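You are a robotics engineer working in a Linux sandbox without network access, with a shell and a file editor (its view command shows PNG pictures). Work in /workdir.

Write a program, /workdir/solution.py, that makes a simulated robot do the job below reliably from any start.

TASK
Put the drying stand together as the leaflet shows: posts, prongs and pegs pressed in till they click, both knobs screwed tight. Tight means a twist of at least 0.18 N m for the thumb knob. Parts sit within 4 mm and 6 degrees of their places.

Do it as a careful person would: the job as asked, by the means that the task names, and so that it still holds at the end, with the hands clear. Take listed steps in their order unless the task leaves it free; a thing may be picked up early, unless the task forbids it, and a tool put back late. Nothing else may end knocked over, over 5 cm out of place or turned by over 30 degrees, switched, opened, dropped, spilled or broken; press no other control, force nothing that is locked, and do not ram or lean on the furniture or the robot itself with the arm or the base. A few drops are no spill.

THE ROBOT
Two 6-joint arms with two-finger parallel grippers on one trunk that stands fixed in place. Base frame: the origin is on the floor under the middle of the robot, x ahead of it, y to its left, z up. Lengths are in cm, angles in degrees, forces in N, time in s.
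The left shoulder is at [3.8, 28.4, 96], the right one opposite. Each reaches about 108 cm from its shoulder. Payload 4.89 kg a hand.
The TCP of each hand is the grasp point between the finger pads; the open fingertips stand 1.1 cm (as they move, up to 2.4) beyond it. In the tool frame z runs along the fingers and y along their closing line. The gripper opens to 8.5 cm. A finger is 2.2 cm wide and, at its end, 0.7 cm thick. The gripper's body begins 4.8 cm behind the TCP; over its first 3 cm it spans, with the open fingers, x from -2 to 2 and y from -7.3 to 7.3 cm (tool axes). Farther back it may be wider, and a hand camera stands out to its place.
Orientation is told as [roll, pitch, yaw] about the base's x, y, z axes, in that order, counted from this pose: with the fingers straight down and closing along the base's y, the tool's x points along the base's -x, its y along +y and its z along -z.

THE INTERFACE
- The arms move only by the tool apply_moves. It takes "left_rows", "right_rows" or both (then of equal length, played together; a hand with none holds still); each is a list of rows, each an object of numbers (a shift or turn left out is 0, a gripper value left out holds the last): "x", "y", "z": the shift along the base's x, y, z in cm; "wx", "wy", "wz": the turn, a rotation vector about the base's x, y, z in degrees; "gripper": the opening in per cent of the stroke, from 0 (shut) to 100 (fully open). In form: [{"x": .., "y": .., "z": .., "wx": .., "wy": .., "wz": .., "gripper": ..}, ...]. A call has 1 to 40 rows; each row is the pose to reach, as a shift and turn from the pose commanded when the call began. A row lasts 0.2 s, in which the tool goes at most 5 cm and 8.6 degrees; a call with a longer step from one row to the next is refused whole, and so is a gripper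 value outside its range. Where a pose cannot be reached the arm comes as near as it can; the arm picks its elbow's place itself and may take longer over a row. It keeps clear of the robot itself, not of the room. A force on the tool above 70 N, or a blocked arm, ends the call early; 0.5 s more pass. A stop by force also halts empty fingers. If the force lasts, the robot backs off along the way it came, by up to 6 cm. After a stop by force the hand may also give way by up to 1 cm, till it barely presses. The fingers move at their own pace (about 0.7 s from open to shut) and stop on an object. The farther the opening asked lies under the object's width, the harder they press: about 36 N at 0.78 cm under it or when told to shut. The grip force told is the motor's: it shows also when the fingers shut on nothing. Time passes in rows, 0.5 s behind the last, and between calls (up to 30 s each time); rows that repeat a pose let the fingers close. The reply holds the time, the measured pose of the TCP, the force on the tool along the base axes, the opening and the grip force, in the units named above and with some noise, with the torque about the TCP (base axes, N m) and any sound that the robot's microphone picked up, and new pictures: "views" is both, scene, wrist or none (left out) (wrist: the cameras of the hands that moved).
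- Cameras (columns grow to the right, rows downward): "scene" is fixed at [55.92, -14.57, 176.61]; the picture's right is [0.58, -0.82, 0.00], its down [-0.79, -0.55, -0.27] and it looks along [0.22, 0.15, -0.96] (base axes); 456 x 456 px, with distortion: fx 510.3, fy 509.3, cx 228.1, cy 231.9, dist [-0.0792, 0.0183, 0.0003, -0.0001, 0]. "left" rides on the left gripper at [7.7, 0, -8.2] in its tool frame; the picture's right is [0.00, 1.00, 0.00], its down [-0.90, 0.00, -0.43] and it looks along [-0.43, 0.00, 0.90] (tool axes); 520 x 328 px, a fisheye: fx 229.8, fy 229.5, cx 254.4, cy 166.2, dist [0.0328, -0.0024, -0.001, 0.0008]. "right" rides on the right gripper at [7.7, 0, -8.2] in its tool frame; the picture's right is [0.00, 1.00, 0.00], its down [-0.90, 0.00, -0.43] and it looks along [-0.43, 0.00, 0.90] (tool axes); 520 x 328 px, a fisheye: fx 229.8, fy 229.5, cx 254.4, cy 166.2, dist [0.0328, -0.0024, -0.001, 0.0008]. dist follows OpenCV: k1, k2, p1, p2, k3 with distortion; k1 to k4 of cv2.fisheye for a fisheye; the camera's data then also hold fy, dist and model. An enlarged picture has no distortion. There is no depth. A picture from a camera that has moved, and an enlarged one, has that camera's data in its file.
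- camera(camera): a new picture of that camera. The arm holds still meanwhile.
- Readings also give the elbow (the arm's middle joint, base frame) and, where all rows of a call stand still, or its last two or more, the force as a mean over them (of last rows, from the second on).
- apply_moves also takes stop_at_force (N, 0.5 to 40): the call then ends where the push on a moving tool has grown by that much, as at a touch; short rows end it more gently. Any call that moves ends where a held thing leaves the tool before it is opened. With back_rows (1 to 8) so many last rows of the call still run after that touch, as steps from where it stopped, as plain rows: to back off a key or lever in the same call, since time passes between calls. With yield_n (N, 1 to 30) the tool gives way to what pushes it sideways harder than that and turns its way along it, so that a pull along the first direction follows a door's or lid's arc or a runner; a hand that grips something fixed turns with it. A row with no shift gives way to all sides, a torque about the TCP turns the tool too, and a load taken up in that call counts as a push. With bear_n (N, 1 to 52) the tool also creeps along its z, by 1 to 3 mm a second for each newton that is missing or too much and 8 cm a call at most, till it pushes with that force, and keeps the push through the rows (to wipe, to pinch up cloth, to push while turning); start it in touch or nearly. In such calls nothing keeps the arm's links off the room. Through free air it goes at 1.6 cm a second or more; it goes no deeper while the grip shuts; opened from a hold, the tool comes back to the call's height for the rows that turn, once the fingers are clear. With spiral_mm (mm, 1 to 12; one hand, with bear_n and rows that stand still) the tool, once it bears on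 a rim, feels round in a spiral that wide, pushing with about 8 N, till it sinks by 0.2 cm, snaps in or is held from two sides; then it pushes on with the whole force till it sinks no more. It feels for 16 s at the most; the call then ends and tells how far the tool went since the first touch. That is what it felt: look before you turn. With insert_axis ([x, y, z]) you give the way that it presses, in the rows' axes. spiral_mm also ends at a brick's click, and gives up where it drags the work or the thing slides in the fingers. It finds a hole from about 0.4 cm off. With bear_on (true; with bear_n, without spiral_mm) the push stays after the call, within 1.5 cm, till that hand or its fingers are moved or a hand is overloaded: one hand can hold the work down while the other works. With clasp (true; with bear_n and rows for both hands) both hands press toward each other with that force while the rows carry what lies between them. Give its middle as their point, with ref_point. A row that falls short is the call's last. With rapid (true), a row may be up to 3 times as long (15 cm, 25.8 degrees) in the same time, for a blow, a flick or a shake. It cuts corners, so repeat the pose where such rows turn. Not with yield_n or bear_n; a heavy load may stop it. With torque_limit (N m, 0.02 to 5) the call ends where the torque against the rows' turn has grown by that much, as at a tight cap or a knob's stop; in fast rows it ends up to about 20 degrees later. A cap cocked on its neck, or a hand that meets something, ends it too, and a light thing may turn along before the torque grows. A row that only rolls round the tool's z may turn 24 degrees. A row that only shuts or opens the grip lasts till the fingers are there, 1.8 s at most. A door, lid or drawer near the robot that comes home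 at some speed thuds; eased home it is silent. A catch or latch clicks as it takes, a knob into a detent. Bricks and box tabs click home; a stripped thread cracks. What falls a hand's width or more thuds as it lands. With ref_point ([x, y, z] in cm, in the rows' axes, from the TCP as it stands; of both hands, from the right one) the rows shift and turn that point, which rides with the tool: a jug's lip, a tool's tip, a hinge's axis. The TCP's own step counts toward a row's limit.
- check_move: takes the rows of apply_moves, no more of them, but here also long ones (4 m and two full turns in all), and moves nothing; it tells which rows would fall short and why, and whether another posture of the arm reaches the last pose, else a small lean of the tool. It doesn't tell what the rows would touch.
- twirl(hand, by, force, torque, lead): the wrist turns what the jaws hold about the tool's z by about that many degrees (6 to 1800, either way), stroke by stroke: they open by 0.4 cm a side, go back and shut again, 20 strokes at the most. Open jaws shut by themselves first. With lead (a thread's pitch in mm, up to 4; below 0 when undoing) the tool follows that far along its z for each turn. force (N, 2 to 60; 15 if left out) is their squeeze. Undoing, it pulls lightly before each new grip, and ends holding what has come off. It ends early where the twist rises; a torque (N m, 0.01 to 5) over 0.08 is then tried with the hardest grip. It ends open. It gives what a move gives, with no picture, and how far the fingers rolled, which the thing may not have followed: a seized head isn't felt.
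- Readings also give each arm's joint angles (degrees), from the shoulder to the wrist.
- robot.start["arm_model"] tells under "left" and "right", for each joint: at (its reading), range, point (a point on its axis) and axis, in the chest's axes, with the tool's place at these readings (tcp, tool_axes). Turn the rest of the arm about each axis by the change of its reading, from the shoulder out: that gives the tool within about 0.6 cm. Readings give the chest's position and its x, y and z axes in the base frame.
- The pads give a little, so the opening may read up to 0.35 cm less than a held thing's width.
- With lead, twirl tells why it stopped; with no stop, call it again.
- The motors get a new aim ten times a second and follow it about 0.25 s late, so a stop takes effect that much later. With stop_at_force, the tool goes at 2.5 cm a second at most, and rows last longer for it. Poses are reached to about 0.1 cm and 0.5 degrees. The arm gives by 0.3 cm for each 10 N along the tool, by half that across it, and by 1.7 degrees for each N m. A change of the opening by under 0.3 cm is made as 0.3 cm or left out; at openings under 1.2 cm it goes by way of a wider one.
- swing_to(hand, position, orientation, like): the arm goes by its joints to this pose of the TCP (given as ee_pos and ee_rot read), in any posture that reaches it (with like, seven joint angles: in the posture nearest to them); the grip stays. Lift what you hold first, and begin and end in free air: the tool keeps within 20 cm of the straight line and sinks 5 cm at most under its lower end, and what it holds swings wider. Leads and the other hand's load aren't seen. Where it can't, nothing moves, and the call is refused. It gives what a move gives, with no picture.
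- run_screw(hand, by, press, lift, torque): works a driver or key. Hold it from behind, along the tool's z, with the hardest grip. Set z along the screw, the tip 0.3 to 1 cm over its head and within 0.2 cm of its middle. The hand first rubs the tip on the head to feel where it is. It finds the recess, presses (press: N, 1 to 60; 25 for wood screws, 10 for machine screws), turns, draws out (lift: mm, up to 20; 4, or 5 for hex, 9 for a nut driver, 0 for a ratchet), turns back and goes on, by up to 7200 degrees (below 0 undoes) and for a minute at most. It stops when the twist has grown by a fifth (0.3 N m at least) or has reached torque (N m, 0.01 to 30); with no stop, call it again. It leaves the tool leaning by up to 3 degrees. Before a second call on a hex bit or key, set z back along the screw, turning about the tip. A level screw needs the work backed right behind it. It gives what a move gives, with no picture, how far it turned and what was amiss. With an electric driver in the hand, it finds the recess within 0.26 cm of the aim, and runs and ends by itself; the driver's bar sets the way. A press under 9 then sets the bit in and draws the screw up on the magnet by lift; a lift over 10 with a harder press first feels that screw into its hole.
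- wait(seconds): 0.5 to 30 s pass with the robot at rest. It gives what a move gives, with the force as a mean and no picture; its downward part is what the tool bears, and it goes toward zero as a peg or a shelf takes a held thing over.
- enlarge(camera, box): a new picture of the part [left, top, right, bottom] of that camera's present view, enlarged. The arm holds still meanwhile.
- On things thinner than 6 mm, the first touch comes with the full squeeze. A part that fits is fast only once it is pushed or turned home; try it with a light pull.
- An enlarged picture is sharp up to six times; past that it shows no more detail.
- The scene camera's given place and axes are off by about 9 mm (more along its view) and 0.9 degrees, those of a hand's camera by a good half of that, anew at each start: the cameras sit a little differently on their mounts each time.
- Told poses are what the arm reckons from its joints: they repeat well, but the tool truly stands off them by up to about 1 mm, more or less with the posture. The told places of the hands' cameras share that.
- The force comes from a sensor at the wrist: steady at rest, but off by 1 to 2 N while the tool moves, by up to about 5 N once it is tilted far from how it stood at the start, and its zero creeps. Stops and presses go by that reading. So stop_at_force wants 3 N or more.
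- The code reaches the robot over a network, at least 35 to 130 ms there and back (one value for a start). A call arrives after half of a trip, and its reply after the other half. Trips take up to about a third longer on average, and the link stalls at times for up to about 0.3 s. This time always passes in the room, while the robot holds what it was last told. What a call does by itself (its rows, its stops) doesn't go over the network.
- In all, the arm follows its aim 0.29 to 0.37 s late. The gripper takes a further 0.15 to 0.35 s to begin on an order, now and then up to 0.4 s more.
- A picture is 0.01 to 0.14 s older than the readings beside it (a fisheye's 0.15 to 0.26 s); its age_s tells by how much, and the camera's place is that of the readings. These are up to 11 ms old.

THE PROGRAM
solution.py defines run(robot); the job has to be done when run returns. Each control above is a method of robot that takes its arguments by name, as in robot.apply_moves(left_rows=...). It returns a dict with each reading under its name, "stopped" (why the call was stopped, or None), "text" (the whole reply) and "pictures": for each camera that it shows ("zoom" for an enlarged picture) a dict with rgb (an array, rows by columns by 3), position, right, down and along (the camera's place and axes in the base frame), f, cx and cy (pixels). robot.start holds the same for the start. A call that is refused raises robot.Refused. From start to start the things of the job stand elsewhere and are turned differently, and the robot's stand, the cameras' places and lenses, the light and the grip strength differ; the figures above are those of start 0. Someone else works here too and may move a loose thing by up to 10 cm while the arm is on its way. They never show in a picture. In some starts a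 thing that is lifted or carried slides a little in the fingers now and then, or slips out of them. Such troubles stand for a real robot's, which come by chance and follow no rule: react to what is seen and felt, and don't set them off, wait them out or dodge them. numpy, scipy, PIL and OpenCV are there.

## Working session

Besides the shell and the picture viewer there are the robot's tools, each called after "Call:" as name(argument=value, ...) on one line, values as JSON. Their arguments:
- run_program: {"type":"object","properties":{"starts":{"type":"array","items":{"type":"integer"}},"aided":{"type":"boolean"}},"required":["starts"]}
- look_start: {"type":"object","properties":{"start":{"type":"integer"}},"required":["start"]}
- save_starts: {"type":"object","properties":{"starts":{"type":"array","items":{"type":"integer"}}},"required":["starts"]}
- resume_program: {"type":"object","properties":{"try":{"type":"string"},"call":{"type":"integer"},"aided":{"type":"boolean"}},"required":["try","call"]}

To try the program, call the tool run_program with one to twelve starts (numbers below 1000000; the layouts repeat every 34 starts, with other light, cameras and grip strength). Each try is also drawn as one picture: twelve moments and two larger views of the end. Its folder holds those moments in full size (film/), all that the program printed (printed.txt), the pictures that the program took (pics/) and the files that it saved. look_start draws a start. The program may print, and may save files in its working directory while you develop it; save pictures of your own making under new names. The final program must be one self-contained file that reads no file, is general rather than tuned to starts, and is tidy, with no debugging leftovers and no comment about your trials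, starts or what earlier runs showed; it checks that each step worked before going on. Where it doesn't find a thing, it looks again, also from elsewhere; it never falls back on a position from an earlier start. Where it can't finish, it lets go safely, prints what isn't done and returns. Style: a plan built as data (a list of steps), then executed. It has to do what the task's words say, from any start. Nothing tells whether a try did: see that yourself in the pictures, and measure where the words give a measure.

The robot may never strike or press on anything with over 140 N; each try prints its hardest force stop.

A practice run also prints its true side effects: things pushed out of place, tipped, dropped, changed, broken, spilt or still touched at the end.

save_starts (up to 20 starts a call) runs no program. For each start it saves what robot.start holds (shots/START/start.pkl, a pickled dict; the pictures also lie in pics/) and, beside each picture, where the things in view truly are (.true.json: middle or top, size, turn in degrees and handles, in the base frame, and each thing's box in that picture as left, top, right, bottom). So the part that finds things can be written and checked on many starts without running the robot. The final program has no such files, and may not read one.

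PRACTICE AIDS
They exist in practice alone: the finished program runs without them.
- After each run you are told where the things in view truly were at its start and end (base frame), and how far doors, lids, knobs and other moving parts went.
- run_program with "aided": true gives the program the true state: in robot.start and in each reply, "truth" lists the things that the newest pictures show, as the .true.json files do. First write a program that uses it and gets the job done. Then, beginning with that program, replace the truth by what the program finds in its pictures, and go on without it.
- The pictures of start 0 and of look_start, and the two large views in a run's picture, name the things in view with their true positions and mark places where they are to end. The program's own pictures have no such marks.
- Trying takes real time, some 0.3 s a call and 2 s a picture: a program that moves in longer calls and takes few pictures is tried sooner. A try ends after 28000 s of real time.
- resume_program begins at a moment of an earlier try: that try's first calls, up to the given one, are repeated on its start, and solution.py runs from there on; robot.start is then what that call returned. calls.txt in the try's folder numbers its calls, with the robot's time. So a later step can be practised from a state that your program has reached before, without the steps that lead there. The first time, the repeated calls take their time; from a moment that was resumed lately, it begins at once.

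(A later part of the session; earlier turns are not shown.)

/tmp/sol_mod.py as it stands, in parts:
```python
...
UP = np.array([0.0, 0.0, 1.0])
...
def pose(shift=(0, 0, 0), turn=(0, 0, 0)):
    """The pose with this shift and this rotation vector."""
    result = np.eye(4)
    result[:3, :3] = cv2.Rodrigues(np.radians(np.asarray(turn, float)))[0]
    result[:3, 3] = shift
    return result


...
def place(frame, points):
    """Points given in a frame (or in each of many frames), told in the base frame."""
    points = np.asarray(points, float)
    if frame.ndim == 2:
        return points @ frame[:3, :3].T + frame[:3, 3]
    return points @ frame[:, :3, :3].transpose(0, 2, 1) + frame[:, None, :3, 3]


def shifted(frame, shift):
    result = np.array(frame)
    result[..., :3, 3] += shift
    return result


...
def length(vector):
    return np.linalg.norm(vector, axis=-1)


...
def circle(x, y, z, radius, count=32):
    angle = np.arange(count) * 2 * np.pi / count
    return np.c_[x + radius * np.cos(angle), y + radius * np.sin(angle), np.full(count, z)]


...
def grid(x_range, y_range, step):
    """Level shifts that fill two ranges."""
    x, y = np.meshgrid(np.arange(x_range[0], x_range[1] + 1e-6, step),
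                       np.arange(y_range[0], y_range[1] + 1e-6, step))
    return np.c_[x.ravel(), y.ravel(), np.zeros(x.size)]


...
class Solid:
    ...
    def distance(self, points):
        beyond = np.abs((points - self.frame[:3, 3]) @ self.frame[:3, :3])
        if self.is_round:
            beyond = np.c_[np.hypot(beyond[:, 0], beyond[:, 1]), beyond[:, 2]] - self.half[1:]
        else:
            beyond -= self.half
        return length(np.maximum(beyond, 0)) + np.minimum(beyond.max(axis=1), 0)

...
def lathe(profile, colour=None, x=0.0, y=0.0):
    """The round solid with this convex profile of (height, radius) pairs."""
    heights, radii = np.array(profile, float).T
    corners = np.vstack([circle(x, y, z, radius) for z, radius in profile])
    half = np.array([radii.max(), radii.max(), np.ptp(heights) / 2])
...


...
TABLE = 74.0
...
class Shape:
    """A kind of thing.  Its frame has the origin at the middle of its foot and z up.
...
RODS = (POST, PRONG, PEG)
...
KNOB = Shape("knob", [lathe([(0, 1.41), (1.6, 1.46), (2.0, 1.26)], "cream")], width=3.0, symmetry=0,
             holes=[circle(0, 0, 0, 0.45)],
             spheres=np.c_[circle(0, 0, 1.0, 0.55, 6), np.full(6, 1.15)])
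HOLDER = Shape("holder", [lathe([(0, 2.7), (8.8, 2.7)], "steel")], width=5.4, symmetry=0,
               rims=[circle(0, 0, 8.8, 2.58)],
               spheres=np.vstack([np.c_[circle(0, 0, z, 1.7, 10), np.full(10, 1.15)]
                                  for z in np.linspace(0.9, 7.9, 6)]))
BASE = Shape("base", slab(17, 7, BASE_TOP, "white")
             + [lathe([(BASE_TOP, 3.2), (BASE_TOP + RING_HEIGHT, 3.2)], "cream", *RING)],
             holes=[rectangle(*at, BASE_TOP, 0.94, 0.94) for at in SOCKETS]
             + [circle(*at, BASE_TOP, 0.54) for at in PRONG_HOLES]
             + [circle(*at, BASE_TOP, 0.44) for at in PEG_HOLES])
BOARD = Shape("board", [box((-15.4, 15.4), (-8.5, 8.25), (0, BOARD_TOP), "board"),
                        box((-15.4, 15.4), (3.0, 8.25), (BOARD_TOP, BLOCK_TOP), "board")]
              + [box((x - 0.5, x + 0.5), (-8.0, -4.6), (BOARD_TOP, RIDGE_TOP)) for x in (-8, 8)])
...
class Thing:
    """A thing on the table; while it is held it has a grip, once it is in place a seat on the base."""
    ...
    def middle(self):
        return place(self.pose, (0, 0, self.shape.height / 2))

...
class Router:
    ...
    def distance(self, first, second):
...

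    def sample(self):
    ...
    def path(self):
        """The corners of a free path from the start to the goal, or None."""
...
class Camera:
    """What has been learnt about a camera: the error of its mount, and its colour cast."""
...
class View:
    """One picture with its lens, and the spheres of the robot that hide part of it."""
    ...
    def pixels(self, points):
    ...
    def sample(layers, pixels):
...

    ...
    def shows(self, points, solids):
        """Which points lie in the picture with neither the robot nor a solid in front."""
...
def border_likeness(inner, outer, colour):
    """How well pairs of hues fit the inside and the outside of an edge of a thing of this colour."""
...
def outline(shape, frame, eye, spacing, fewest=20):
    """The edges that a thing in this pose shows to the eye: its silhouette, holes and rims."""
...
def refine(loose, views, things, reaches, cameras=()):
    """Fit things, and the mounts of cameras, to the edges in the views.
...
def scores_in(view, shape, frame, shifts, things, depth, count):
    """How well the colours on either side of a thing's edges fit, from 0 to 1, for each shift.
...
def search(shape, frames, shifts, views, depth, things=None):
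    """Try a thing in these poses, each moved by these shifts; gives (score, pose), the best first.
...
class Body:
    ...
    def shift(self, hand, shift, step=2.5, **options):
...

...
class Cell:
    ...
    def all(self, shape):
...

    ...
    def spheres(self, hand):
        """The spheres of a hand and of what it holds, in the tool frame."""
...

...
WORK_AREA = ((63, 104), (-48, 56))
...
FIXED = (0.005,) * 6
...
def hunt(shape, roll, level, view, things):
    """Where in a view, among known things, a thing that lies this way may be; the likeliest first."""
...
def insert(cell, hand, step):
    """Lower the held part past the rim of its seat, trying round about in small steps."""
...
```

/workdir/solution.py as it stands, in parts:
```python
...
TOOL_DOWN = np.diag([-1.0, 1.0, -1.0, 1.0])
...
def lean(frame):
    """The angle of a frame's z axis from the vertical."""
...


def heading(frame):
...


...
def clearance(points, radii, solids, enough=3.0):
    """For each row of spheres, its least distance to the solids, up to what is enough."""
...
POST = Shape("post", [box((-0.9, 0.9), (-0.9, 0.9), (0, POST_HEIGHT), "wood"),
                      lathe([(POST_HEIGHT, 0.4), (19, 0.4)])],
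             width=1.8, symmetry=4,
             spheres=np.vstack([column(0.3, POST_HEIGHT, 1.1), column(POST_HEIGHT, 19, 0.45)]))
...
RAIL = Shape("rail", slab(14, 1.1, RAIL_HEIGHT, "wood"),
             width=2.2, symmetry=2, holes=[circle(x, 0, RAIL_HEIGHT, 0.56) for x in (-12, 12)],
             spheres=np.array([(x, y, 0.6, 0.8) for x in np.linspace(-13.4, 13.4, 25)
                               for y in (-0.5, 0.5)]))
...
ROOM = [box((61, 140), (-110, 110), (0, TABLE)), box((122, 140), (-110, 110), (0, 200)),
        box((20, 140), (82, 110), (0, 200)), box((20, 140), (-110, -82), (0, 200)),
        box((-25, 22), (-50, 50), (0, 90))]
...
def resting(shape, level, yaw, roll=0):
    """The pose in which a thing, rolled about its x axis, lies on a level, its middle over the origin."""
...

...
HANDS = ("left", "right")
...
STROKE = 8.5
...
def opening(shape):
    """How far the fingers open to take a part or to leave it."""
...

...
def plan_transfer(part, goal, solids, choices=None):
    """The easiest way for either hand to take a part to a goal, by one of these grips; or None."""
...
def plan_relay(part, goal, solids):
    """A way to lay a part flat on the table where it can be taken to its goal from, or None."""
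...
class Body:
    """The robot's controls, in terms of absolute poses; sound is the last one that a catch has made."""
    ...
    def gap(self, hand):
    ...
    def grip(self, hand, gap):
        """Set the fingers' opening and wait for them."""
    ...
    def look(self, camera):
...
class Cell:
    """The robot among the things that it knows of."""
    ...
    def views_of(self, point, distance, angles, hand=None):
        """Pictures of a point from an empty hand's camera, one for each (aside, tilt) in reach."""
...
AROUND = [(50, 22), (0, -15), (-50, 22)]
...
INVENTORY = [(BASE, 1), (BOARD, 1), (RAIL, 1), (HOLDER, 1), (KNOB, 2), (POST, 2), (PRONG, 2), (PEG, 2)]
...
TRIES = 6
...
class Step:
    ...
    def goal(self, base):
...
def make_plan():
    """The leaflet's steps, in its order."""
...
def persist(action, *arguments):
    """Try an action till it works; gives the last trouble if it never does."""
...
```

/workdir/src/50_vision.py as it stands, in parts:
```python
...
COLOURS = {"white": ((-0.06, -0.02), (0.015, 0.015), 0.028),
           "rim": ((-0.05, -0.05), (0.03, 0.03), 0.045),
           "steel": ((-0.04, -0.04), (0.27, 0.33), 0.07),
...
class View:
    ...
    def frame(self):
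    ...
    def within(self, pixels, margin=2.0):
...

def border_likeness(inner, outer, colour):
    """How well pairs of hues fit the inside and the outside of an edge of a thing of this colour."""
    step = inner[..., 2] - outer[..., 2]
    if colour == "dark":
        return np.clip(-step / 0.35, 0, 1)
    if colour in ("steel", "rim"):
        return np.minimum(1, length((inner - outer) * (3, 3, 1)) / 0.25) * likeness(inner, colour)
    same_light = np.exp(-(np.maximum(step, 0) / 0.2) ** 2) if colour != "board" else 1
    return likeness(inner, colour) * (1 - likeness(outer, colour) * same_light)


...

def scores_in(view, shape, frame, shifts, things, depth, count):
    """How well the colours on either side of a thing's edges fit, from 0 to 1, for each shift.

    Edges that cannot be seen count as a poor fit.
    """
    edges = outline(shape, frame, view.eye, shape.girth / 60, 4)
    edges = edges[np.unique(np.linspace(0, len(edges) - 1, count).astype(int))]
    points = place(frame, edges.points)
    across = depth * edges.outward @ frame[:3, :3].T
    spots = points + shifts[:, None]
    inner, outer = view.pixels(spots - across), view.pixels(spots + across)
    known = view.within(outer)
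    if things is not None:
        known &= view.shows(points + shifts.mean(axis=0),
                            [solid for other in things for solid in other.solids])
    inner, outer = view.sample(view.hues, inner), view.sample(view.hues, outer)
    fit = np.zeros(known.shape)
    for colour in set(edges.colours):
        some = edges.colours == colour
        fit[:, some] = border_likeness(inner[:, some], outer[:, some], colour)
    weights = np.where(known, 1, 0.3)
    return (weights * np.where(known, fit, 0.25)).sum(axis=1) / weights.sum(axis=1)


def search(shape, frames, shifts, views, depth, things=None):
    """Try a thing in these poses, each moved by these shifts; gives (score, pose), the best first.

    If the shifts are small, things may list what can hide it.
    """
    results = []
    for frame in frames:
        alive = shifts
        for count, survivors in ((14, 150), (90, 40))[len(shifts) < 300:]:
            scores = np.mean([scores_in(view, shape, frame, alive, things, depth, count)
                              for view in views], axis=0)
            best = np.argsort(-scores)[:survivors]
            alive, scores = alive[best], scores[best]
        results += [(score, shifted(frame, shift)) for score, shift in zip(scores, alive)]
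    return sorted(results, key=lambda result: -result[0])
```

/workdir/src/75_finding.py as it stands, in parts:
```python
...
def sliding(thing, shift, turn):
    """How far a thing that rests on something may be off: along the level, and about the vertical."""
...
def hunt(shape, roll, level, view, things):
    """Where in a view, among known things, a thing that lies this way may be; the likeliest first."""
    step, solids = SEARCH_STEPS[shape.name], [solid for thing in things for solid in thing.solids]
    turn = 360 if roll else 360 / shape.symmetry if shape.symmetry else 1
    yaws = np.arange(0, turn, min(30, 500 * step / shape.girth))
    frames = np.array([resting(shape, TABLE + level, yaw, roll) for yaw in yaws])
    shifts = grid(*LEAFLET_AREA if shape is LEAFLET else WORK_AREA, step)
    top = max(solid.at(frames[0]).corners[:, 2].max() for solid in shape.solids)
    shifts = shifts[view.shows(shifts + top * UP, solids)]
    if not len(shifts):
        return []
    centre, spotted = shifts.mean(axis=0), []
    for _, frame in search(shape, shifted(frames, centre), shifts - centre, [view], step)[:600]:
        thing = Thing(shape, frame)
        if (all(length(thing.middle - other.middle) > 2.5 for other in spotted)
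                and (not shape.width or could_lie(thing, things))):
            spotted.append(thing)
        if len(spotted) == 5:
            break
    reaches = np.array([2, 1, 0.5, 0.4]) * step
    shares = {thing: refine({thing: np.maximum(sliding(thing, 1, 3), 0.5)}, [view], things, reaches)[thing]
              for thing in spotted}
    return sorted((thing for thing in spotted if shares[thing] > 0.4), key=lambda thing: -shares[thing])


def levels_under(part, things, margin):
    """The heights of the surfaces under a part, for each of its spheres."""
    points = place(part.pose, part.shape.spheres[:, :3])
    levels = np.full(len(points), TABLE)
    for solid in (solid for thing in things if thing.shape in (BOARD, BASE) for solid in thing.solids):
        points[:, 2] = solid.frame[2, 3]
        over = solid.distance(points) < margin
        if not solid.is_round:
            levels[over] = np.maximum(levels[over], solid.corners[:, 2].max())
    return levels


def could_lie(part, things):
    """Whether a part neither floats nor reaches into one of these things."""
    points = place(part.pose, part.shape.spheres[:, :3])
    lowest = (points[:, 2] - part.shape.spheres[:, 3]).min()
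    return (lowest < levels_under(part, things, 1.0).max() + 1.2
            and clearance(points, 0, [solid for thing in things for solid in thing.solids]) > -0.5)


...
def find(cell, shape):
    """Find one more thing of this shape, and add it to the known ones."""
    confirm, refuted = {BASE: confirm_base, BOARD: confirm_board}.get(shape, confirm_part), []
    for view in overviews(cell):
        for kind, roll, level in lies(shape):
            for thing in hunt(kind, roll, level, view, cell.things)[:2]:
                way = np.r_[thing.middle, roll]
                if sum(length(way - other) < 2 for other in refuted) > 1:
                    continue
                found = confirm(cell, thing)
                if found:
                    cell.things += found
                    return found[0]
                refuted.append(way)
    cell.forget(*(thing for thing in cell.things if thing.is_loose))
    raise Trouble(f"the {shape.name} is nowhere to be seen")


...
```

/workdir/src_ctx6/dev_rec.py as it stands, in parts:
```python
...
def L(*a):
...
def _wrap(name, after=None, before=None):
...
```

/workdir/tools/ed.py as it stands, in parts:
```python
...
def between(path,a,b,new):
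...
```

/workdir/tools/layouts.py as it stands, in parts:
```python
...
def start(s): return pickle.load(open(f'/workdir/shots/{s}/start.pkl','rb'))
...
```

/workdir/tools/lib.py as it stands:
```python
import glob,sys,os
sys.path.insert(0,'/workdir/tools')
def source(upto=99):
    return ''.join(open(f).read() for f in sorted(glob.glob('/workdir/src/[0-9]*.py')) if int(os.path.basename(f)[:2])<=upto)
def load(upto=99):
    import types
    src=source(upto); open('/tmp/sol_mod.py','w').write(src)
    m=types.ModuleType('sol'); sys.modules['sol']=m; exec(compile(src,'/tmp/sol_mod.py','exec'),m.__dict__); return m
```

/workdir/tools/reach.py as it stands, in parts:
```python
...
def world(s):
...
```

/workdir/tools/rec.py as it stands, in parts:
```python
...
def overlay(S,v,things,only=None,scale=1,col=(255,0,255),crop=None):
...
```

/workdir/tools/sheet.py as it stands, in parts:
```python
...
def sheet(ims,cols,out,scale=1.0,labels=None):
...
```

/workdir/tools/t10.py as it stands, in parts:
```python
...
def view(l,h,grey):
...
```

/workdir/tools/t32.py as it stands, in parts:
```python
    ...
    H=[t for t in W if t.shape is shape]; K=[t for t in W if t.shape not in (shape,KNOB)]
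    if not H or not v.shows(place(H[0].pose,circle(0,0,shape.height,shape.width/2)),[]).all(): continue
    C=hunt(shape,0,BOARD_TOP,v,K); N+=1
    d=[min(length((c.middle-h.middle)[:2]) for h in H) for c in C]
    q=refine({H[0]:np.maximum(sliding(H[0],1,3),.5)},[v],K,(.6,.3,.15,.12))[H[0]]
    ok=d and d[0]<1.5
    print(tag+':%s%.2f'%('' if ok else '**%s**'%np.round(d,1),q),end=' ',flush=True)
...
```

View /workdir/pics/sheet.png

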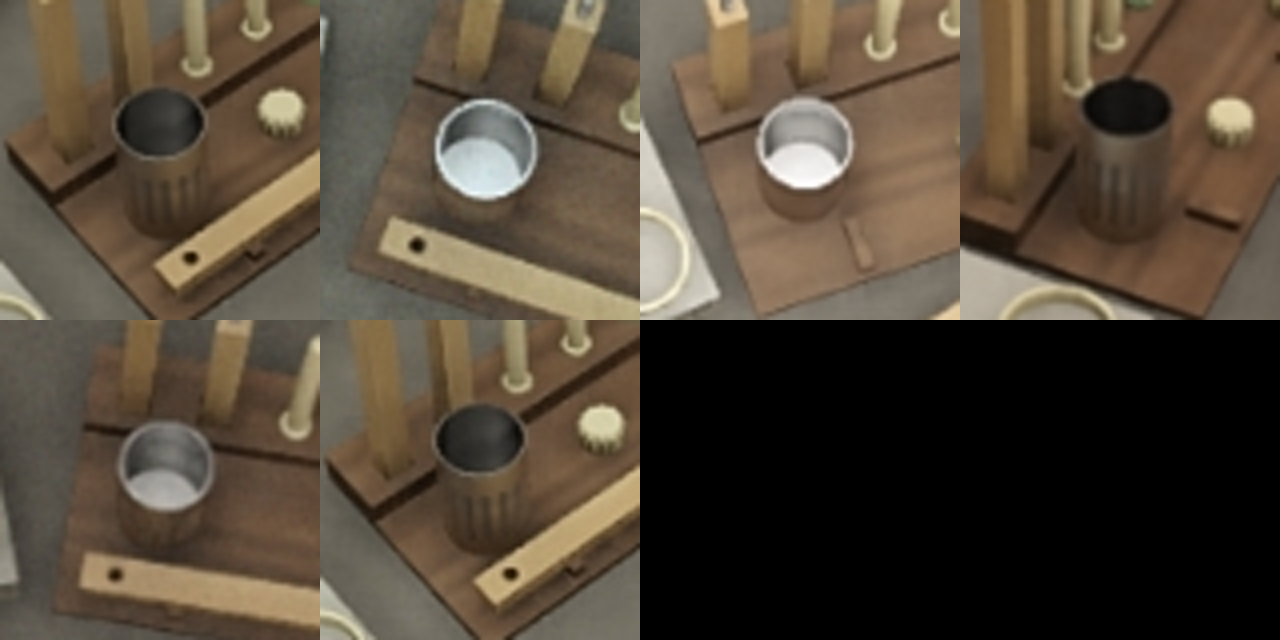

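```bash
cd /workdir; cat > tools/t33.py <<'E'
from st import *
import time
S=load(); globals().update({k:v for k,v in vars(S).items() if not k.startswith('__')})
RIM=Shape('holder',[lathe([(8.7,2.7),(8.8,2.7)],'rim')])
RIM2=Shape('holder',[lathe([(8.7,2.6),(8.8,2.6)],'rim')])
def rank(res,H):
    sp=[]
    for sc,f in res:
        m=f[:2,3]
        if all(length(m-o)>2.5 for o in sp):
            if length(m-H.middle[:2])<1.0: return len(sp)
            sp.append(m)
        if len(sp)>30: break
    return 99
R={}
for tag,pic,screens,mount,W in pickle.load(open('/workdir/pics/scenes.pkl','rb')):
    v=View(pic,Camera(mount),screens); W=[Thing(globals()[n],p) for n,p in W]
    H=[t for t in W if t.shape is HOLDER]; K=[t for t in W if t.shape not in (HOLDER,KNOB)]
    if not H or not v.shows(place(H[0].pose,circle(0,0,8.8,2.7)),[]).all(): continue
    sh=grid(*WORK_AREA,.3); sh=sh[v.shows(sh+83.6*UP,[s for t in K for s in t.solids])]; c=sh.mean(0); F=[pose(c+74.8*UP)]
    for name,shape,depth in (('now',HOLDER,.3),('rim',RIM,.3),('rim2',RIM2,.3),('rim2.5',RIM2,.5)):
        R.setdefault(name,[]).append(rank(search(shape,F,sh-c,[v],depth),H[0]))
    key=(sh[:,:2]//14)@(1,100); res=[]
    for k in np.unique(key):
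        s=sh[key==k]; c=s.mean(0); res+=search(HOLDER,[pose(c+74.8*UP)],s-c,[v],.3)
    R.setdefault('tile',[]).append(rank(sorted(res,key=lambda r:-r[0]),H[0]))
for k,v in R.items(): print(k,sorted(v)[-14:])
E
python tools/t33.py
```

```text
now [2, 2, 2, 3, 3, 3, 3, 4, 99, 99, 99, 99, 99, 99]
rim [1, 1, 1, 1, 1, 2, 2, 3, 4, 4, 99, 99, 99, 99]
rim2 [1, 1, 1, 2, 2, 2, 2, 2, 3, 3, 3, 99, 99, 99]
rim2.5 [3, 3, 3, 3, 4, 4, 4, 5, 99, 99, 99, 99, 99, 99]
tile [2, 2, 2, 2, 2, 2, 3, 4, 4, 4, 5, 5, 13, 99]
```

```bash
cd /workdir; cat > tools/t34.py <<'E'
from st import *
S=load(); globals().update({k:v for k,v in vars(S).items() if not k.startswith('__')})
RIM2=Shape('holder',[lathe([(8.7,2.6),(8.8,2.6)],'rim')])
for tag,pic,screens,mount,W in pickle.load(open('/workdir/pics/scenes.pkl','rb')):
    if tag not in('s1','s19','s23','s78','s82','s0','s4','s7'): continue
    v=View(pic,Camera(mount),screens); W=[Thing(globals()[n],p) for n,p in W]
    H=[t for t in W if t.shape is HOLDER][0]; K=[t for t in W if t.shape not in (HOLDER,KNOB)]
    sh=grid(*WORK_AREA,.3); ok=v.shows(sh+83.6*UP,[s for t in K for s in t.solids]); near=length(sh[:,:2]-H.middle[:2])<1
    print(tag,'shown',ok[near].mean().round(2),end=' '); sh=sh[ok]; near=near[ok]; c=sh.mean(0)
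    for shape in (HOLDER,RIM2):
      for n in (14,90):
        sc=scores_in(v,shape,pose(c+74.8*UP),sh-c,None,.3,n); t=sc[near].max(); print('| %.2f top %.2f rank %d'%(t,sc.max(),(sc>t).sum()),sh[sc.argmax()][:2].round(),end='')
    h=v.sample(v.hues,v.pixels(place(H.pose,circle(0,0,8.8,2.3)))); print(' hue',np.percentile(h[:,:2],(15,85),axis=0).round(2).T.tolist())
E
python tools/t34.py
```

```text
s0 shown 1.0 | 0.79 top 0.82 rank 5 [77.  7.]| 0.72 top 0.81 rank 8 [77.  7.]| 0.81 top 0.81 rank 0 [82. -2.]| 0.81 top 0.81 rank 0 [82. -2.] hue [[-0.04, -0.01], [-0.09, -0.06]]
s1 shown 1.0 | 0.59 top 0.81 rank 223 [96. -9.]| 0.63 top 0.78 rank 43 [95. -9.]| 0.65 top 0.73 rank 23 [97.  7.]| 0.66 top 0.70 rank 7 [102. -17.] hue [[0.04, 0.08], [-0.01, 0.05]]
s4 shown 1.0 | 0.95 top 0.95 rank 0 [75. 11.]| 0.93 top 0.93 rank 0 [75. 11.]| 0.92 top 0.92 rank 0 [75. 10.]| 0.93 top 0.93 rank 0 [75. 10.] hue [[-0.09, -0.02], [-0.08, -0.05]]
s7 shown 1.0 | 0.78 top 0.78 rank 0 [ 82. -11.]| 0.79 top 0.79 rank 0 [ 81. -11.]| 0.82 top 0.82 rank 0 [ 81. -11.]| 0.82 top 0.82 rank 0 [ 81. -11.] hue [[-0.05, -0.02], [-0.1, -0.07]]
s19 shown 1.0 | 0.59 top 0.77 rank 296 [82. 11.]| 0.58 top 0.72 rank 168 [75. 16.]| 0.54 top 0.73 rank 377 [69. 47.]| 0.56 top 0.74 rank 219 [78. 42.] hue [[-0.15, -0.05], [-0.15, -0.09]]
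s23 shown 1.0 | 0.66 top 0.80 rank 91 [91. -1.]| 0.66 top 0.74 rank 63 [78. 10.]| 0.75 top 0.75 rank 2 [95. -3.]| 0.75 top 0.75 rank 0 [81. -2.] hue [[-0.02, -0.01], [-0.09, -0.06]]
s78 shown 1.0 | 0.59 top 0.77 rank 92 [ 69. -12.]| 0.58 top 0.65 rank 40 [ 69. -12.]| 0.57 top 0.78 rank 79 [100.  -7.]| 0.55 top 0.77 rank 78 [100.  -6.] hue [[0.04, 0.13], [0.02, 0.13]]
s82 shown 1.0 | 0.67 top 0.81 rank 136 [82. 16.]| 0.68 top 0.73 rank 35 [75. 21.]| 0.72 top 0.76 rank 2 [76. 21.]| 0.69 top 0.74 rank 5 [76. 21.] hue [[-0.02, 0.0], [-0.08, -0.06]]
```

```bash
cd /workdir; cat > /tmp/e4.py <<'E'
import sys; sys.path.insert(0,'/workdir/tools'); from ed import *
sub('50_vision.py','"rim": ((-0.05, -0.05), (0.03, 0.03), 0.045)','"rim": ((-0.11, -0.11), (0.08, 0.08), 0.04)')
sub('50_vision.py','((14, 150), (90, 40))','((14, 400), (90, 150))')
sub('75_finding.py','''    if not len(shifts):
        return []
''','''    if shape.width:
        shifts = shifts[np.abs(levels_at(shifts, things) - TABLE - level) < 1.9]
    if not len(shifts):
        return []
''')
sub('75_finding.py','[view], step)[:600]','[view], step)[:1500]')
sub('75_finding.py','len(spotted) == 5','len(spotted) == 8')
between('75_finding.py','def levels_under(','def could_lie','''def levels_at(points, things, margin=0.0):
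    """The heights of the surfaces at these points: the table's, the board's or the base's."""
    points, levels = np.array(points), np.full(len(points), TABLE)
    for solid in (solid for thing in things if thing.shape in (BOARD, BASE) for solid in thing.solids):
        points[:, 2] = solid.frame[2, 3]
        over = solid.distance(points) < margin
        if not solid.is_round:
            levels[over] = np.maximum(levels[over], solid.corners[:, 2].max())
    return levels


def levels_under(part, things, margin):
    return levels_at(place(part.pose, part.shape.spheres[:, :3]), things, margin)


''')
E
python /tmp/e4.py; (python tools/t32.py KNOB | grep -o "[a-z0-9]*:\*\*[^*]*\*\*[0-9.]*\|bad.*" > /tmp/k.txt &); time python tools/t32.py HOLDER | grep -o "[a-z0-9]*:\*\*[^*]*\*\*[0-9.]*\|bad.*"; sleep 20; cat /tmp/k.txt
```

```text
s1:**[10.8  0.2 20.5 22.1 22.9 14.4]**0.73
r1:**[10.7 14.8 20.5 13.1 22.9]**0.75
r12:**[26.  20.  14.5 17.  10.4 11.3 12.9]**0.77
bad 3 of 65
bad 0 of 66
real	1m5.031s
user	1m0.230s
sys	0m4.886s
```

```bash
cd /workdir; cat > tools/t35.py <<'E'
from st import *
S=load(); globals().update({k:v for k,v in vars(S).items() if not k.startswith('__')})
ims=[]
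for tag,pic,screens,mount,W in pickle.load(open('/workdir/pics/scenes.pkl','rb')):
    if tag not in('r1','r12'): continue
    v=View(pic,Camera(mount),screens); v.rgb=pic['rgb']; W=[Thing(globals()[n],p) for n,p in W]
    H=[t for t in W if t.shape is HOLDER][0]; K=[t for t in W if t.shape not in (HOLDER,KNOB)]
    C=hunt(HOLDER,0,.8,v,K)
    print(tag,H.middle.round(),[(c.middle[:2].round().tolist(),round(refine({c:FIXED},[v],K,(.12,))[c],2)) for c in C])
    ims.append(overlay(S,v,K,C,2,crop=600))
sheet(ims,2,'/workdir/pics/sheet.png',1)
E
python tools/t35.py
```

```text
r1 [81. -6. 79.] [([92.0, -8.0], np.float64(0.86)), ([96.0, -10.0], np.float64(0.5)), ([97.0, 7.0], np.float64(0.54)), ([94.0, -11.0], np.float64(0.38)), ([103.0, -15.0], np.float64(0.51))]
r12 [81.  4. 79.] [([65.0, -17.0], np.float64(0.49)), ([71.0, -14.0], np.float64(0.45)), ([71.0, -7.0], np.float64(0.46)), ([71.0, -10.0], np.float64(0.43)), ([71.0, 1.0], np.float64(0.43)), ([71.0, -1.0], np.float64(0.42)), ([71.0, -4.0], np.float64(0.41))]
```

View /workdir/pics/sheet.png

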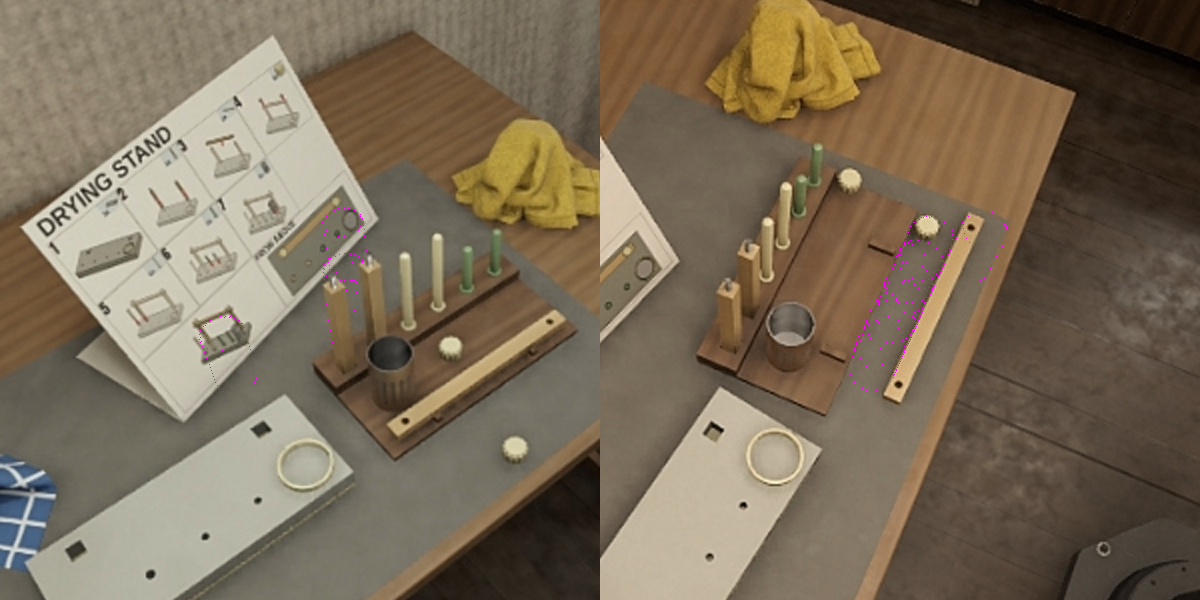

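```bash
cd /workdir; cat > tools/t33.py <<'E'
from st import *
import time
S=load(); globals().update({k:v for k,v in vars(S).items() if not k.startswith('__')})
RIM2=Shape('holder',[lathe([(8.7,2.6),(8.8,2.6)],'rim')])
old=S.scores_in
def scores2(view, shape, frame, shifts, things, depth, count):
    edges = outline(shape, frame, view.eye, shape.girth / 60, 4)
    edges = edges[np.unique(np.linspace(0, len(edges) - 1, count).astype(int))]
    points = place(frame, edges.points)
    across = depth * edges.outward @ frame[:3, :3].T; along=depth*edges.tangents@frame[:3,:3].T
    spots = points + shifts[:, None]
    inner, outer,a,b = [view.sample(view.hues,view.pixels(spots+d)) for d in (-across,across,along,-along)]
    fit = np.zeros(inner.shape[:2])
    for colour in set(edges.colours):
        some = edges.colours == colour
        fit[:, some] = border_likeness(inner[:, some], outer[:, some], colour)
    x,y=length((inner-outer)*(3,3,1))**2,length((a-b)*(3,3,1))**2
    fit*=x/(x+K2*y+1e-4)
    return fit.mean(1)
def rank(res,H):
    sp=[]
    for sc,f in res:
        m=f[:2,3]
        if all(length(m-o)>2.5 for o in sp):
            if length(m-H.middle[:2])<1.0: return len(sp)
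            sp.append(m)
        if len(sp)>30: break
    return 99
R={}
for tag,pic,screens,mount,W in pickle.load(open('/workdir/pics/scenes.pkl','rb')):
    v=View(pic,Camera(mount),screens); W=[Thing(globals()[n],p) for n,p in W]
    H=[t for t in W if t.shape is HOLDER]; K=[t for t in W if t.shape not in (HOLDER,KNOB)]
    if not H or not v.shows(place(H[0].pose,circle(0,0,8.8,2.7)),[]).all(): continue
    sh=grid(*WORK_AREA,.3); sh=sh[v.shows(sh+83.6*UP,[s for t in K for s in t.solids])]; sh=sh[levels_at(sh,K)<77]; c=sh.mean(0); F=[pose(c+74.8*UP)]
    for name,shape,depth,K2 in (('now',HOLDER,.3,0),('rim2',RIM2,.3,0),('now+o',HOLDER,.3,2),('rim2+o',RIM2,.3,2),('rim2+o5',RIM2,.3,5)):
        S.scores_in=scores2 if K2 else old
        R.setdefault(name,[]).append(rank(search(shape,F,sh-c,[v],depth),H[0]))
for k,v in R.items(): print(k,sorted(v)[-14:])
E
python tools/t33.py
```

```text
now [1, 1, 2, 2, 2, 2, 2, 2, 3, 4, 4, 7, 8, 99]
rim2 [2, 2, 2, 2, 2, 2, 2, 2, 3, 3, 3, 3, 5, 8]
now+o [0, 0, 0, 0, 0, 0, 1, 1, 1, 1, 2, 2, 2, 2]
rim2+o [0, 0, 0, 0, 0, 0, 0, 0, 0, 0, 0, 0, 0, 0]
rim2+o5 [0, 0, 0, 0, 0, 0, 0, 0, 0, 0, 0, 0, 0, 0]
```

```bash
cd /workdir; cat > /tmp/e5.py <<'E'
import sys; sys.path.insert(0,'/workdir/tools'); from ed import *
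between('50_vision.py','def scores_in(','def search(','''def scores_in(view, shape, frame, shifts, things, depth, count):
    """How well the colours on either side of a thing's edges fit, from 0 to 1, for each shift.

    Edges that cannot be seen, or along which the colour changes, count as a poor fit.
    """
    edges = outline(shape, frame, view.eye, shape.girth / 60, 4)
    edges = edges[np.unique(np.linspace(0, len(edges) - 1, count).astype(int))]
    points = place(frame, edges.points)
    steps = depth * np.array([-edges.outward, edges.outward, -edges.tangents, edges.tangents])
    pixels = view.pixels((points + steps @ frame[:3, :3].T)[:, None] + shifts[:, None])
    known = view.within(pixels[1])
    if things is not None:
        known &= view.shows(points + shifts.mean(axis=0),
                            [solid for other in things for solid in other.solids])
    inner, outer, behind, ahead = (view.sample(view.hues, side) for side in pixels)
    across, along = contrast(inner, outer) ** 2, contrast(behind, ahead) ** 2
    fit = across / (across + 2 * along + 1e-4)
    for colour in set(edges.colours):
        some = edges.colours == colour
        fit[:, some] *= border_likeness(inner[:, some], outer[:, some], colour)
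    weights = np.where(known, 1, 0.3)
    return (weights * np.where(known, fit, 0.2)).sum(axis=1) / weights.sum(axis=1)


''')
sub('50_vision.py','''def border_likeness(''','''def contrast(first, second):
    return length((first - second) * (3, 3, 1))


def border_likeness(''')
sub('50_vision.py','length((inner - outer) * (3, 3, 1)) / 0.25','contrast(inner, outer) / 0.25')
between('75_finding.py','    centre, spotted = shifts','def levels_at','''    centre, spotted = shifts.mean(axis=0), {}
    for score, frame in search(shape, shifted(frames, centre), shifts - centre, [view], step)[:1500]:
        thing = Thing(shape, frame)
        if (all(length(thing.middle - other.middle) > 2.5 for other in spotted)
                and (not shape.width or could_lie(thing, things))):
            spotted[thing] = score
        if len(spotted) == 6:
            break
    reaches = np.array([2, 1, 0.5, 0.4]) * step
    shares = {thing: refine({thing: np.maximum(sliding(thing, 1, 3), 0.5)}, [view], things, reaches)[thing]
              for thing in spotted}
    return sorted((thing for thing in spotted if shares[thing] > 0.4),
                  key=lambda thing: -shares[thing] - 2 * spotted[thing])


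''')
E
python /tmp/e5.py; sed -i 's/if not H or not v.shows(place(H\[0\].pose,circle(0,0,shape.height,shape.width\/2)),\[\]).all(): continue/if not H or not v.shows(place(H[0].pose,circle(0,0,shape.height,shape.width\/2)),[]).all(): continue\n    if shape in (BASE,BOARD): K=[t for t in W if t.shape is BASE and shape is BOARD]/; s/C=hunt(shape,0,BOARD_TOP,v,K)/C=hunt(*lies(shape)[0],v,K)/; s/ok=d and d\[0\]<1.5/ok=d and d[0]<(1.5 if shape.width else 3)/' tools/t32.py
f() { python tools/t32.py $1 | grep -o "[a-z0-9]*:\*\*[^*]*\*\*[0-9.]*\|bad.*" | tr '\n' ' '; echo $1; }; ( f KNOB; f HOLDER; f BASE ) > /tmp/k.txt & time ( f RAIL; f BOARD ); wait; cat /tmp/k.txt
```

```text
s70:**[]**0.36 bad 1 of 62 RAIL
Still running in the background as job /tmp/bash_jobs.1000/142c3a21d4e2 (pid 7091).
```

```bash
cd /workdir; cat > src/dev_drop.py <<'E'


# ---- development: let parts fall on purpose, and go on after a failed step
_S = {'rng': None, 'doom': None, 'todo': set(), 'step': None}
_send0 = Body.send
def _send(s, hand, rows, **o):
    if _S['doom'] and len(rows) >= 7 and not o and 'gripper' not in rows[0]:
        k = min(_S['doom'], len(rows) - 3); _S['doom'] = None
        rows = [dict(r, **({'gripper': float(100 * (s.gap(hand) + .7) / STROKE)} if i >= k - 2 else {})) for i, r in enumerate(rows[:k + 4])]
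        _send0(s, hand, rows); s.grip(hand, 0); L('DROPPED', _S['step'], k)
        return 'dropped'
    return _send0(s, hand, rows, **o)
Body.send = _send
def _doom(r, x, cell, t):
    if _S['step'] in _S['todo']: _S['todo'].discard(_S['step']); _S['doom'] = int(_S['rng'].integers(6, 12))
_wrap('take', _doom)
_wrap('plan_relay', lambda r, t, part, *a: L(' relay', part, r and (r.hand, r.cost, Thing(part.shape, r.goal.frame)), '%.1fs' % (_tm.process_time() - t)), lambda *a: _tm.process_time())
def _odd():
    return ['%s%s y%d t%d' % (o['name'].split()[-1], o['centre'], o['yaw'], o['tilt']) for o in REC.truth or [] if o['tilt'] > 8 and 'leaflet' not in o['name']]
_wrap('review', lambda r, x, cell: L('  odd', _odd()))
def _run(robot):
    cell, plan = Cell(robot), make_plan(); out = []
    rng = _S['rng'] = np.random.default_rng(int(abs(robot.start['left_ee_pos'][0] * 1000 + robot.start['right_ee_pos'][1] * 10)))
    _S['todo'] = {n for n, p in DROPS.items() if rng.random() < p}
    for hand in HANDS: cell.body.grip(hand, opening(POST))
    for step in plan:
        if step.shape is KNOB and SKIP_SCREW: step.height += .75; step.fasten = lambda *a: None
        if step.shape in (RAIL, KNOB) and any(o[0] == '!' and o[1:3] in ('po', 'ra') for o in out): continue
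        _S['step'] = step.name; d = step.name in _S['todo']; t = REC.t
        trouble = persist(attempt, cell, step)
        out.append('!' * bool(trouble) + step.name[:2] + step.name[-1:] + '*' * d + ':%d' % (REC.t - t))
        if trouble:
            L('FAILED', step.name, trouble); persist(clear_away, cell)
            cell.body.look('scene')
            for o in [o for o in REC.truth or [] if o['name'].endswith(step.shape.name) and o['tilt'] > 8]:
                try: L('  extra', _odd()); cell.views_of(np.array(o['centre']), 22, AROUND)
                except Trouble: pass
            if 'nowhere' in str(trouble): INVENTORY[:] = [(s, c - (s.name in str(trouble))) for s, c in INVENTORY]
    persist(clear_away, cell); print(' '.join(out))
DROPS = {'post 1': .5, 'post 2': .5, 'rail': .4, 'knob 1': .5, 'knob 2': .5, 'prong 1': .4, 'prong 2': .5, 'peg 1': .4, 'peg 2': .5, 'holder': .7}
SKIP_SCREW = True; TRIES = 4
E
cat > tools/build.sh <<'E'
#!/bin/bash
# build.sh [dev|drop]
cd /workdir; cat src/[0-9]*.py > solution.py; [ -n "$1" ] && cat src/dev_rec.py >> solution.py; [ "$1" = drop ] && cat src/dev_drop.py >> solution.py; python -c "import ast;ast.parse(open('/workdir/solution.py').read())"; python -m pyflakes solution.py 2>/dev/null | head; wc -l solution.py
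E
cat > tools/t36.py <<'E'
# planner coverage for fallen parts
from reach import *
rng=np.random.default_rng(int(sys.argv[2])); shape=globals()[sys.argv[1]]; res=[]
for trial in range(int(sys.argv[3])):
    s=rng.integers(24); W=world(s); B=[t for t in W if t.shape is BASE][0]; plan=make_plan()
    k=rng.choice([i for i,x in enumerate(plan) if x.shape is shape]); step=plan[k]
    for x in plan[:k]:
        p=[t for t in W if t.shape.name==x.shape.name and t.seat is None][0]; p.pose=x.goal(B).frame; p.seat=x.seat; p.shape=x.shape
    part=[t for t in W if t.shape is shape and t.seat is None][0]; W.remove(part); src=part.middle; goal=step.goal(B); sol=ROOM+[x for t in W for x in t.solids]
    while True:
        at=src+rng.uniform(.2,1.1)*(goal.frame[:3,3]-src)+rng.normal(size=3)*6; roll=float(sys.argv[4]) if len(sys.argv)>4 else shape.lying
        part=Thing(shape,shifted(resting(shape,74,rng.uniform(0,360),roll),at*(1,1,0))); lv=levels_under(part,W,.1); part.pose[2,3]+=lv.max()-74
        if (lv==lv.max()).mean()>.7 and at[0]>64 and clearance(place(part.pose,shape.spheres[:,:3]+0)+.35*UP,shape.spheres[:,3],sol)>-.3: break
    t=time.time(); tag=''
    for _ in range(3):
        w=not (shape is KNOB and lean(part.pose)>6) and plan_transfer(part,goal,sol)
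        if w: tag+='D%d'%round(lean(w.grip@TOOL_DOWN)); break
        w=plan_relay(part,goal,sol)
        if not w: tag+='**NONE(s%d %s %s y%d)'%(s,step.name,part.middle.round(),heading(part.pose)); break
        tag+='R'; f=w.goal.frame; part=Thing(shape,shifted(resting(shape,74,heading(f),shape.lying*(lean(f)>55)),Thing(shape,f).middle*(1,1,0)))
    print(tag+':%.0fs'%(time.time()-t),end=' ',flush=True)
print()
E
cat /tmp/bash_jobs.1000/142c3a21d4e2/stdout /tmp/k.txt
```

```text
s70:**[]**0.36 bad 1 of 62 RAIL
bad 0 of 66 KNOB
s1:**[13.1  0.2 17.6 14.5]**0.73 r1:**[13.3  0.1 14.5 14.6]**0.75 bad 2 of 65 HOLDER
bad 0 of 60 BASE
```

```bash
cd /workdir; cat /tmp/bash_jobs.1000/142c3a21d4e2/stdout /tmp/bash_jobs.1000/142c3a21d4e2/stderr; (timeout 500 python tools/t36.py POST 1 14; timeout 100 python tools/t36.py HOLDER 1 5 ) > /tmp/k.txt 2>&1 & timeout 280 python tools/t36.py PRONG 2 12;  timeout 250 python tools/t36.py PEG 3 12; wait; cat /tmp/k.txt
```

```text
s70:**[]**0.36 bad 1 of 62 RAIL
s2:**[3.5 9.6]**0.60 s3:**[3.9]**0.65 s5:**[]**0.59 s7:**[3.6 9.5]**0.66 s86:**[29.9 28.3 30.9  0.1 28.9 33. ]**0.62 s87:**[36.3 19.9  0.   3.8  9.4]**0.49 bad 6 of 66 BOARD
bad 0 of 66 KNOB
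s1:**[13.1  0.2 17.6 14.5]**0.73 r1:**[13.3  0.1 14.5 14.6]**0.75 bad 2 of 65 HOLDER
bad 0 of 60 BASE

real	10m57.853s
user	10m13.088s
sys	0m37.044s
D62:0s D70:0s Traceback (most recent call last):
  File "/workdir/tools/t36.py", line 18, in <module>
    w=plan_relay(part,goal,sol)
  File "/tmp/sol_mod.py", line 670, in plan_relay
    rolls = [0] * (shape not in RODS) + [shape.lying] * (shape is not RAIL and lean(part.pose) > 20)
                                        ~~~~~~~~~~~~~~^~~~~~~~~~~~~~~~~~~~~~~~~~~~~~~~~~~~~~~~~~~~~~
TypeError: can't multiply sequence by non-int of type 'numpy.bool'
D70:0s D62:0s Traceback (most recent call last):
  File "/workdir/tools/t36.py", line 18, in <module>
    w=plan_relay(part,goal,sol)
  File "/tmp/sol_mod.py", line 670, in plan_relay
    rolls = [0] * (shape not in RODS) + [shape.lying] * (shape is not RAIL and lean(part.pose) > 20)
                                        ~~~~~~~~~~~~~~^~~~~~~~~~~~~~~~~~~~~~~~~~~~~~~~~~~~~~~~~~~~~~
TypeError: can't multiply sequence by non-int of type 'numpy.bool'Traceback (most recent call last):
  File "/workdir/tools/t36.py", line 18, in <module>
    w=plan_relay(part,goal,sol)
  File "/tmp/sol_mod.py", line 670, in plan_relay
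    rolls = [0] * (shape not in RODS) + [shape.lying] * (shape is not RAIL and lean(part.pose) > 20)
                                        ~~~~~~~~~~~~~~^~~~~~~~~~~~~~~~~~~~~~~~~~~~~~~~~~~~~~~~~~~~~~
TypeError: can't multiply sequence by non-int of type 'numpy.bool'
Traceback (most recent call last):
  File "/workdir/tools/t36.py", line 18, in <module>
    w=plan_relay(part,goal,sol)
  File "/tmp/sol_mod.py", line 670, in plan_relay
    rolls = [0] * (shape not in RODS) + [shape.lying] * (shape is not RAIL and lean(part.pose) > 20)
                                        ~~~~~~~~~~~~~~^~~~~~~~~~~~~~~~~~~~~~~~~~~~~~~~~~~~~~~~~~~~~~
TypeError: can't multiply sequence by non-int of type 'numpy.bool'
```

```bash
cd /workdir; python - <<'E'
import sys; sys.path.insert(0,'/workdir/tools'); from ed import *
sub('40_planning.py','''    rolls = [0] * (shape not in RODS) + [shape.lying] * (shape is not RAIL and lean(part.pose) > 20)
''','''    rolls = [] if shape in RODS else [0]
    if shape is not RAIL and lean(part.pose) > 20:
        rolls.append(shape.lying)
''')
sub('75_finding.py','cell.things)[:2]:','cell.things)[:3]:')
E
(timeout 400 python tools/t36.py POST 1 16; timeout 150 python tools/t36.py HOLDER 1 8 ) > /tmp/k.txt 2>&1 & timeout 180 python tools/t36.py PRONG 2 14;  timeout 150 python tools/t36.py PEG 3 14; timeout 100 python tools/t36.py KNOB 3 6; timeout 100 python tools/t36.py KNOB 4 4 180; wait; cat /tmp/k.txt
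```

```text
D62:0s **NONE(s13 prong 2 [76. 30. 78.] y169):1s D70:0s **NONE(s11 prong 2 [84. 15. 78.] y179):1s D62:0s D70:0s D62:0s RD62:1s D62:0s D62:0s D62:0s RD62:1s RD62:1s RD62:1s 
**NONE(s19 peg 1 [76. 30. 78.] y-149):1s D54:0s D62:0s RD62:2s **NONE(s23 peg 2 [98.  7. 75.] y33):1s D62:0s RD62:2s RD62:1s D62:0s D62:0s **NONE(s20 peg 2 [96.  7. 75.] y0):1s **NONE(s8 peg 1 [75. 18. 75.] y9):1s RD62:2s RD46:2s 
RD0:2s **NONE(s14 knob 1 [86. 19. 75.] y-9):1s **NONE(s22 knob 1 [86. -3. 75.] y-81):1s **NONE(s11 knob 1 [87.  7. 79.] y154):1s RD0:2s RD0:3s 
RRD0:13s RRD0:15s **NONE(s13 knob 2 [ 90. -13.  78.] y-14):0s RRD0:41s 
D70:0s **NONE(s10 post 2 [105.  26.  75.] y-169):0s RD62:1s **NONE(s1 post 1 [96. -3. 75.] y161):0s D62:0s **NONE(s17 post 2 [69. 25. 75.] y175):0s D62:0s D62:0s D62:0s D62:0s D62:0s D70:0s RD62:1s D62:0s D62:0s D62:0s 
D70:0s D62:0s **NONE(s11 holder [83. 11. 80.] y73):1s D70:0s RD22:1s D62:0s D62:0s D70:0s 
```

```bash
cd /workdir; tools/build.sh drop
```

```text
2324 solution.py
```

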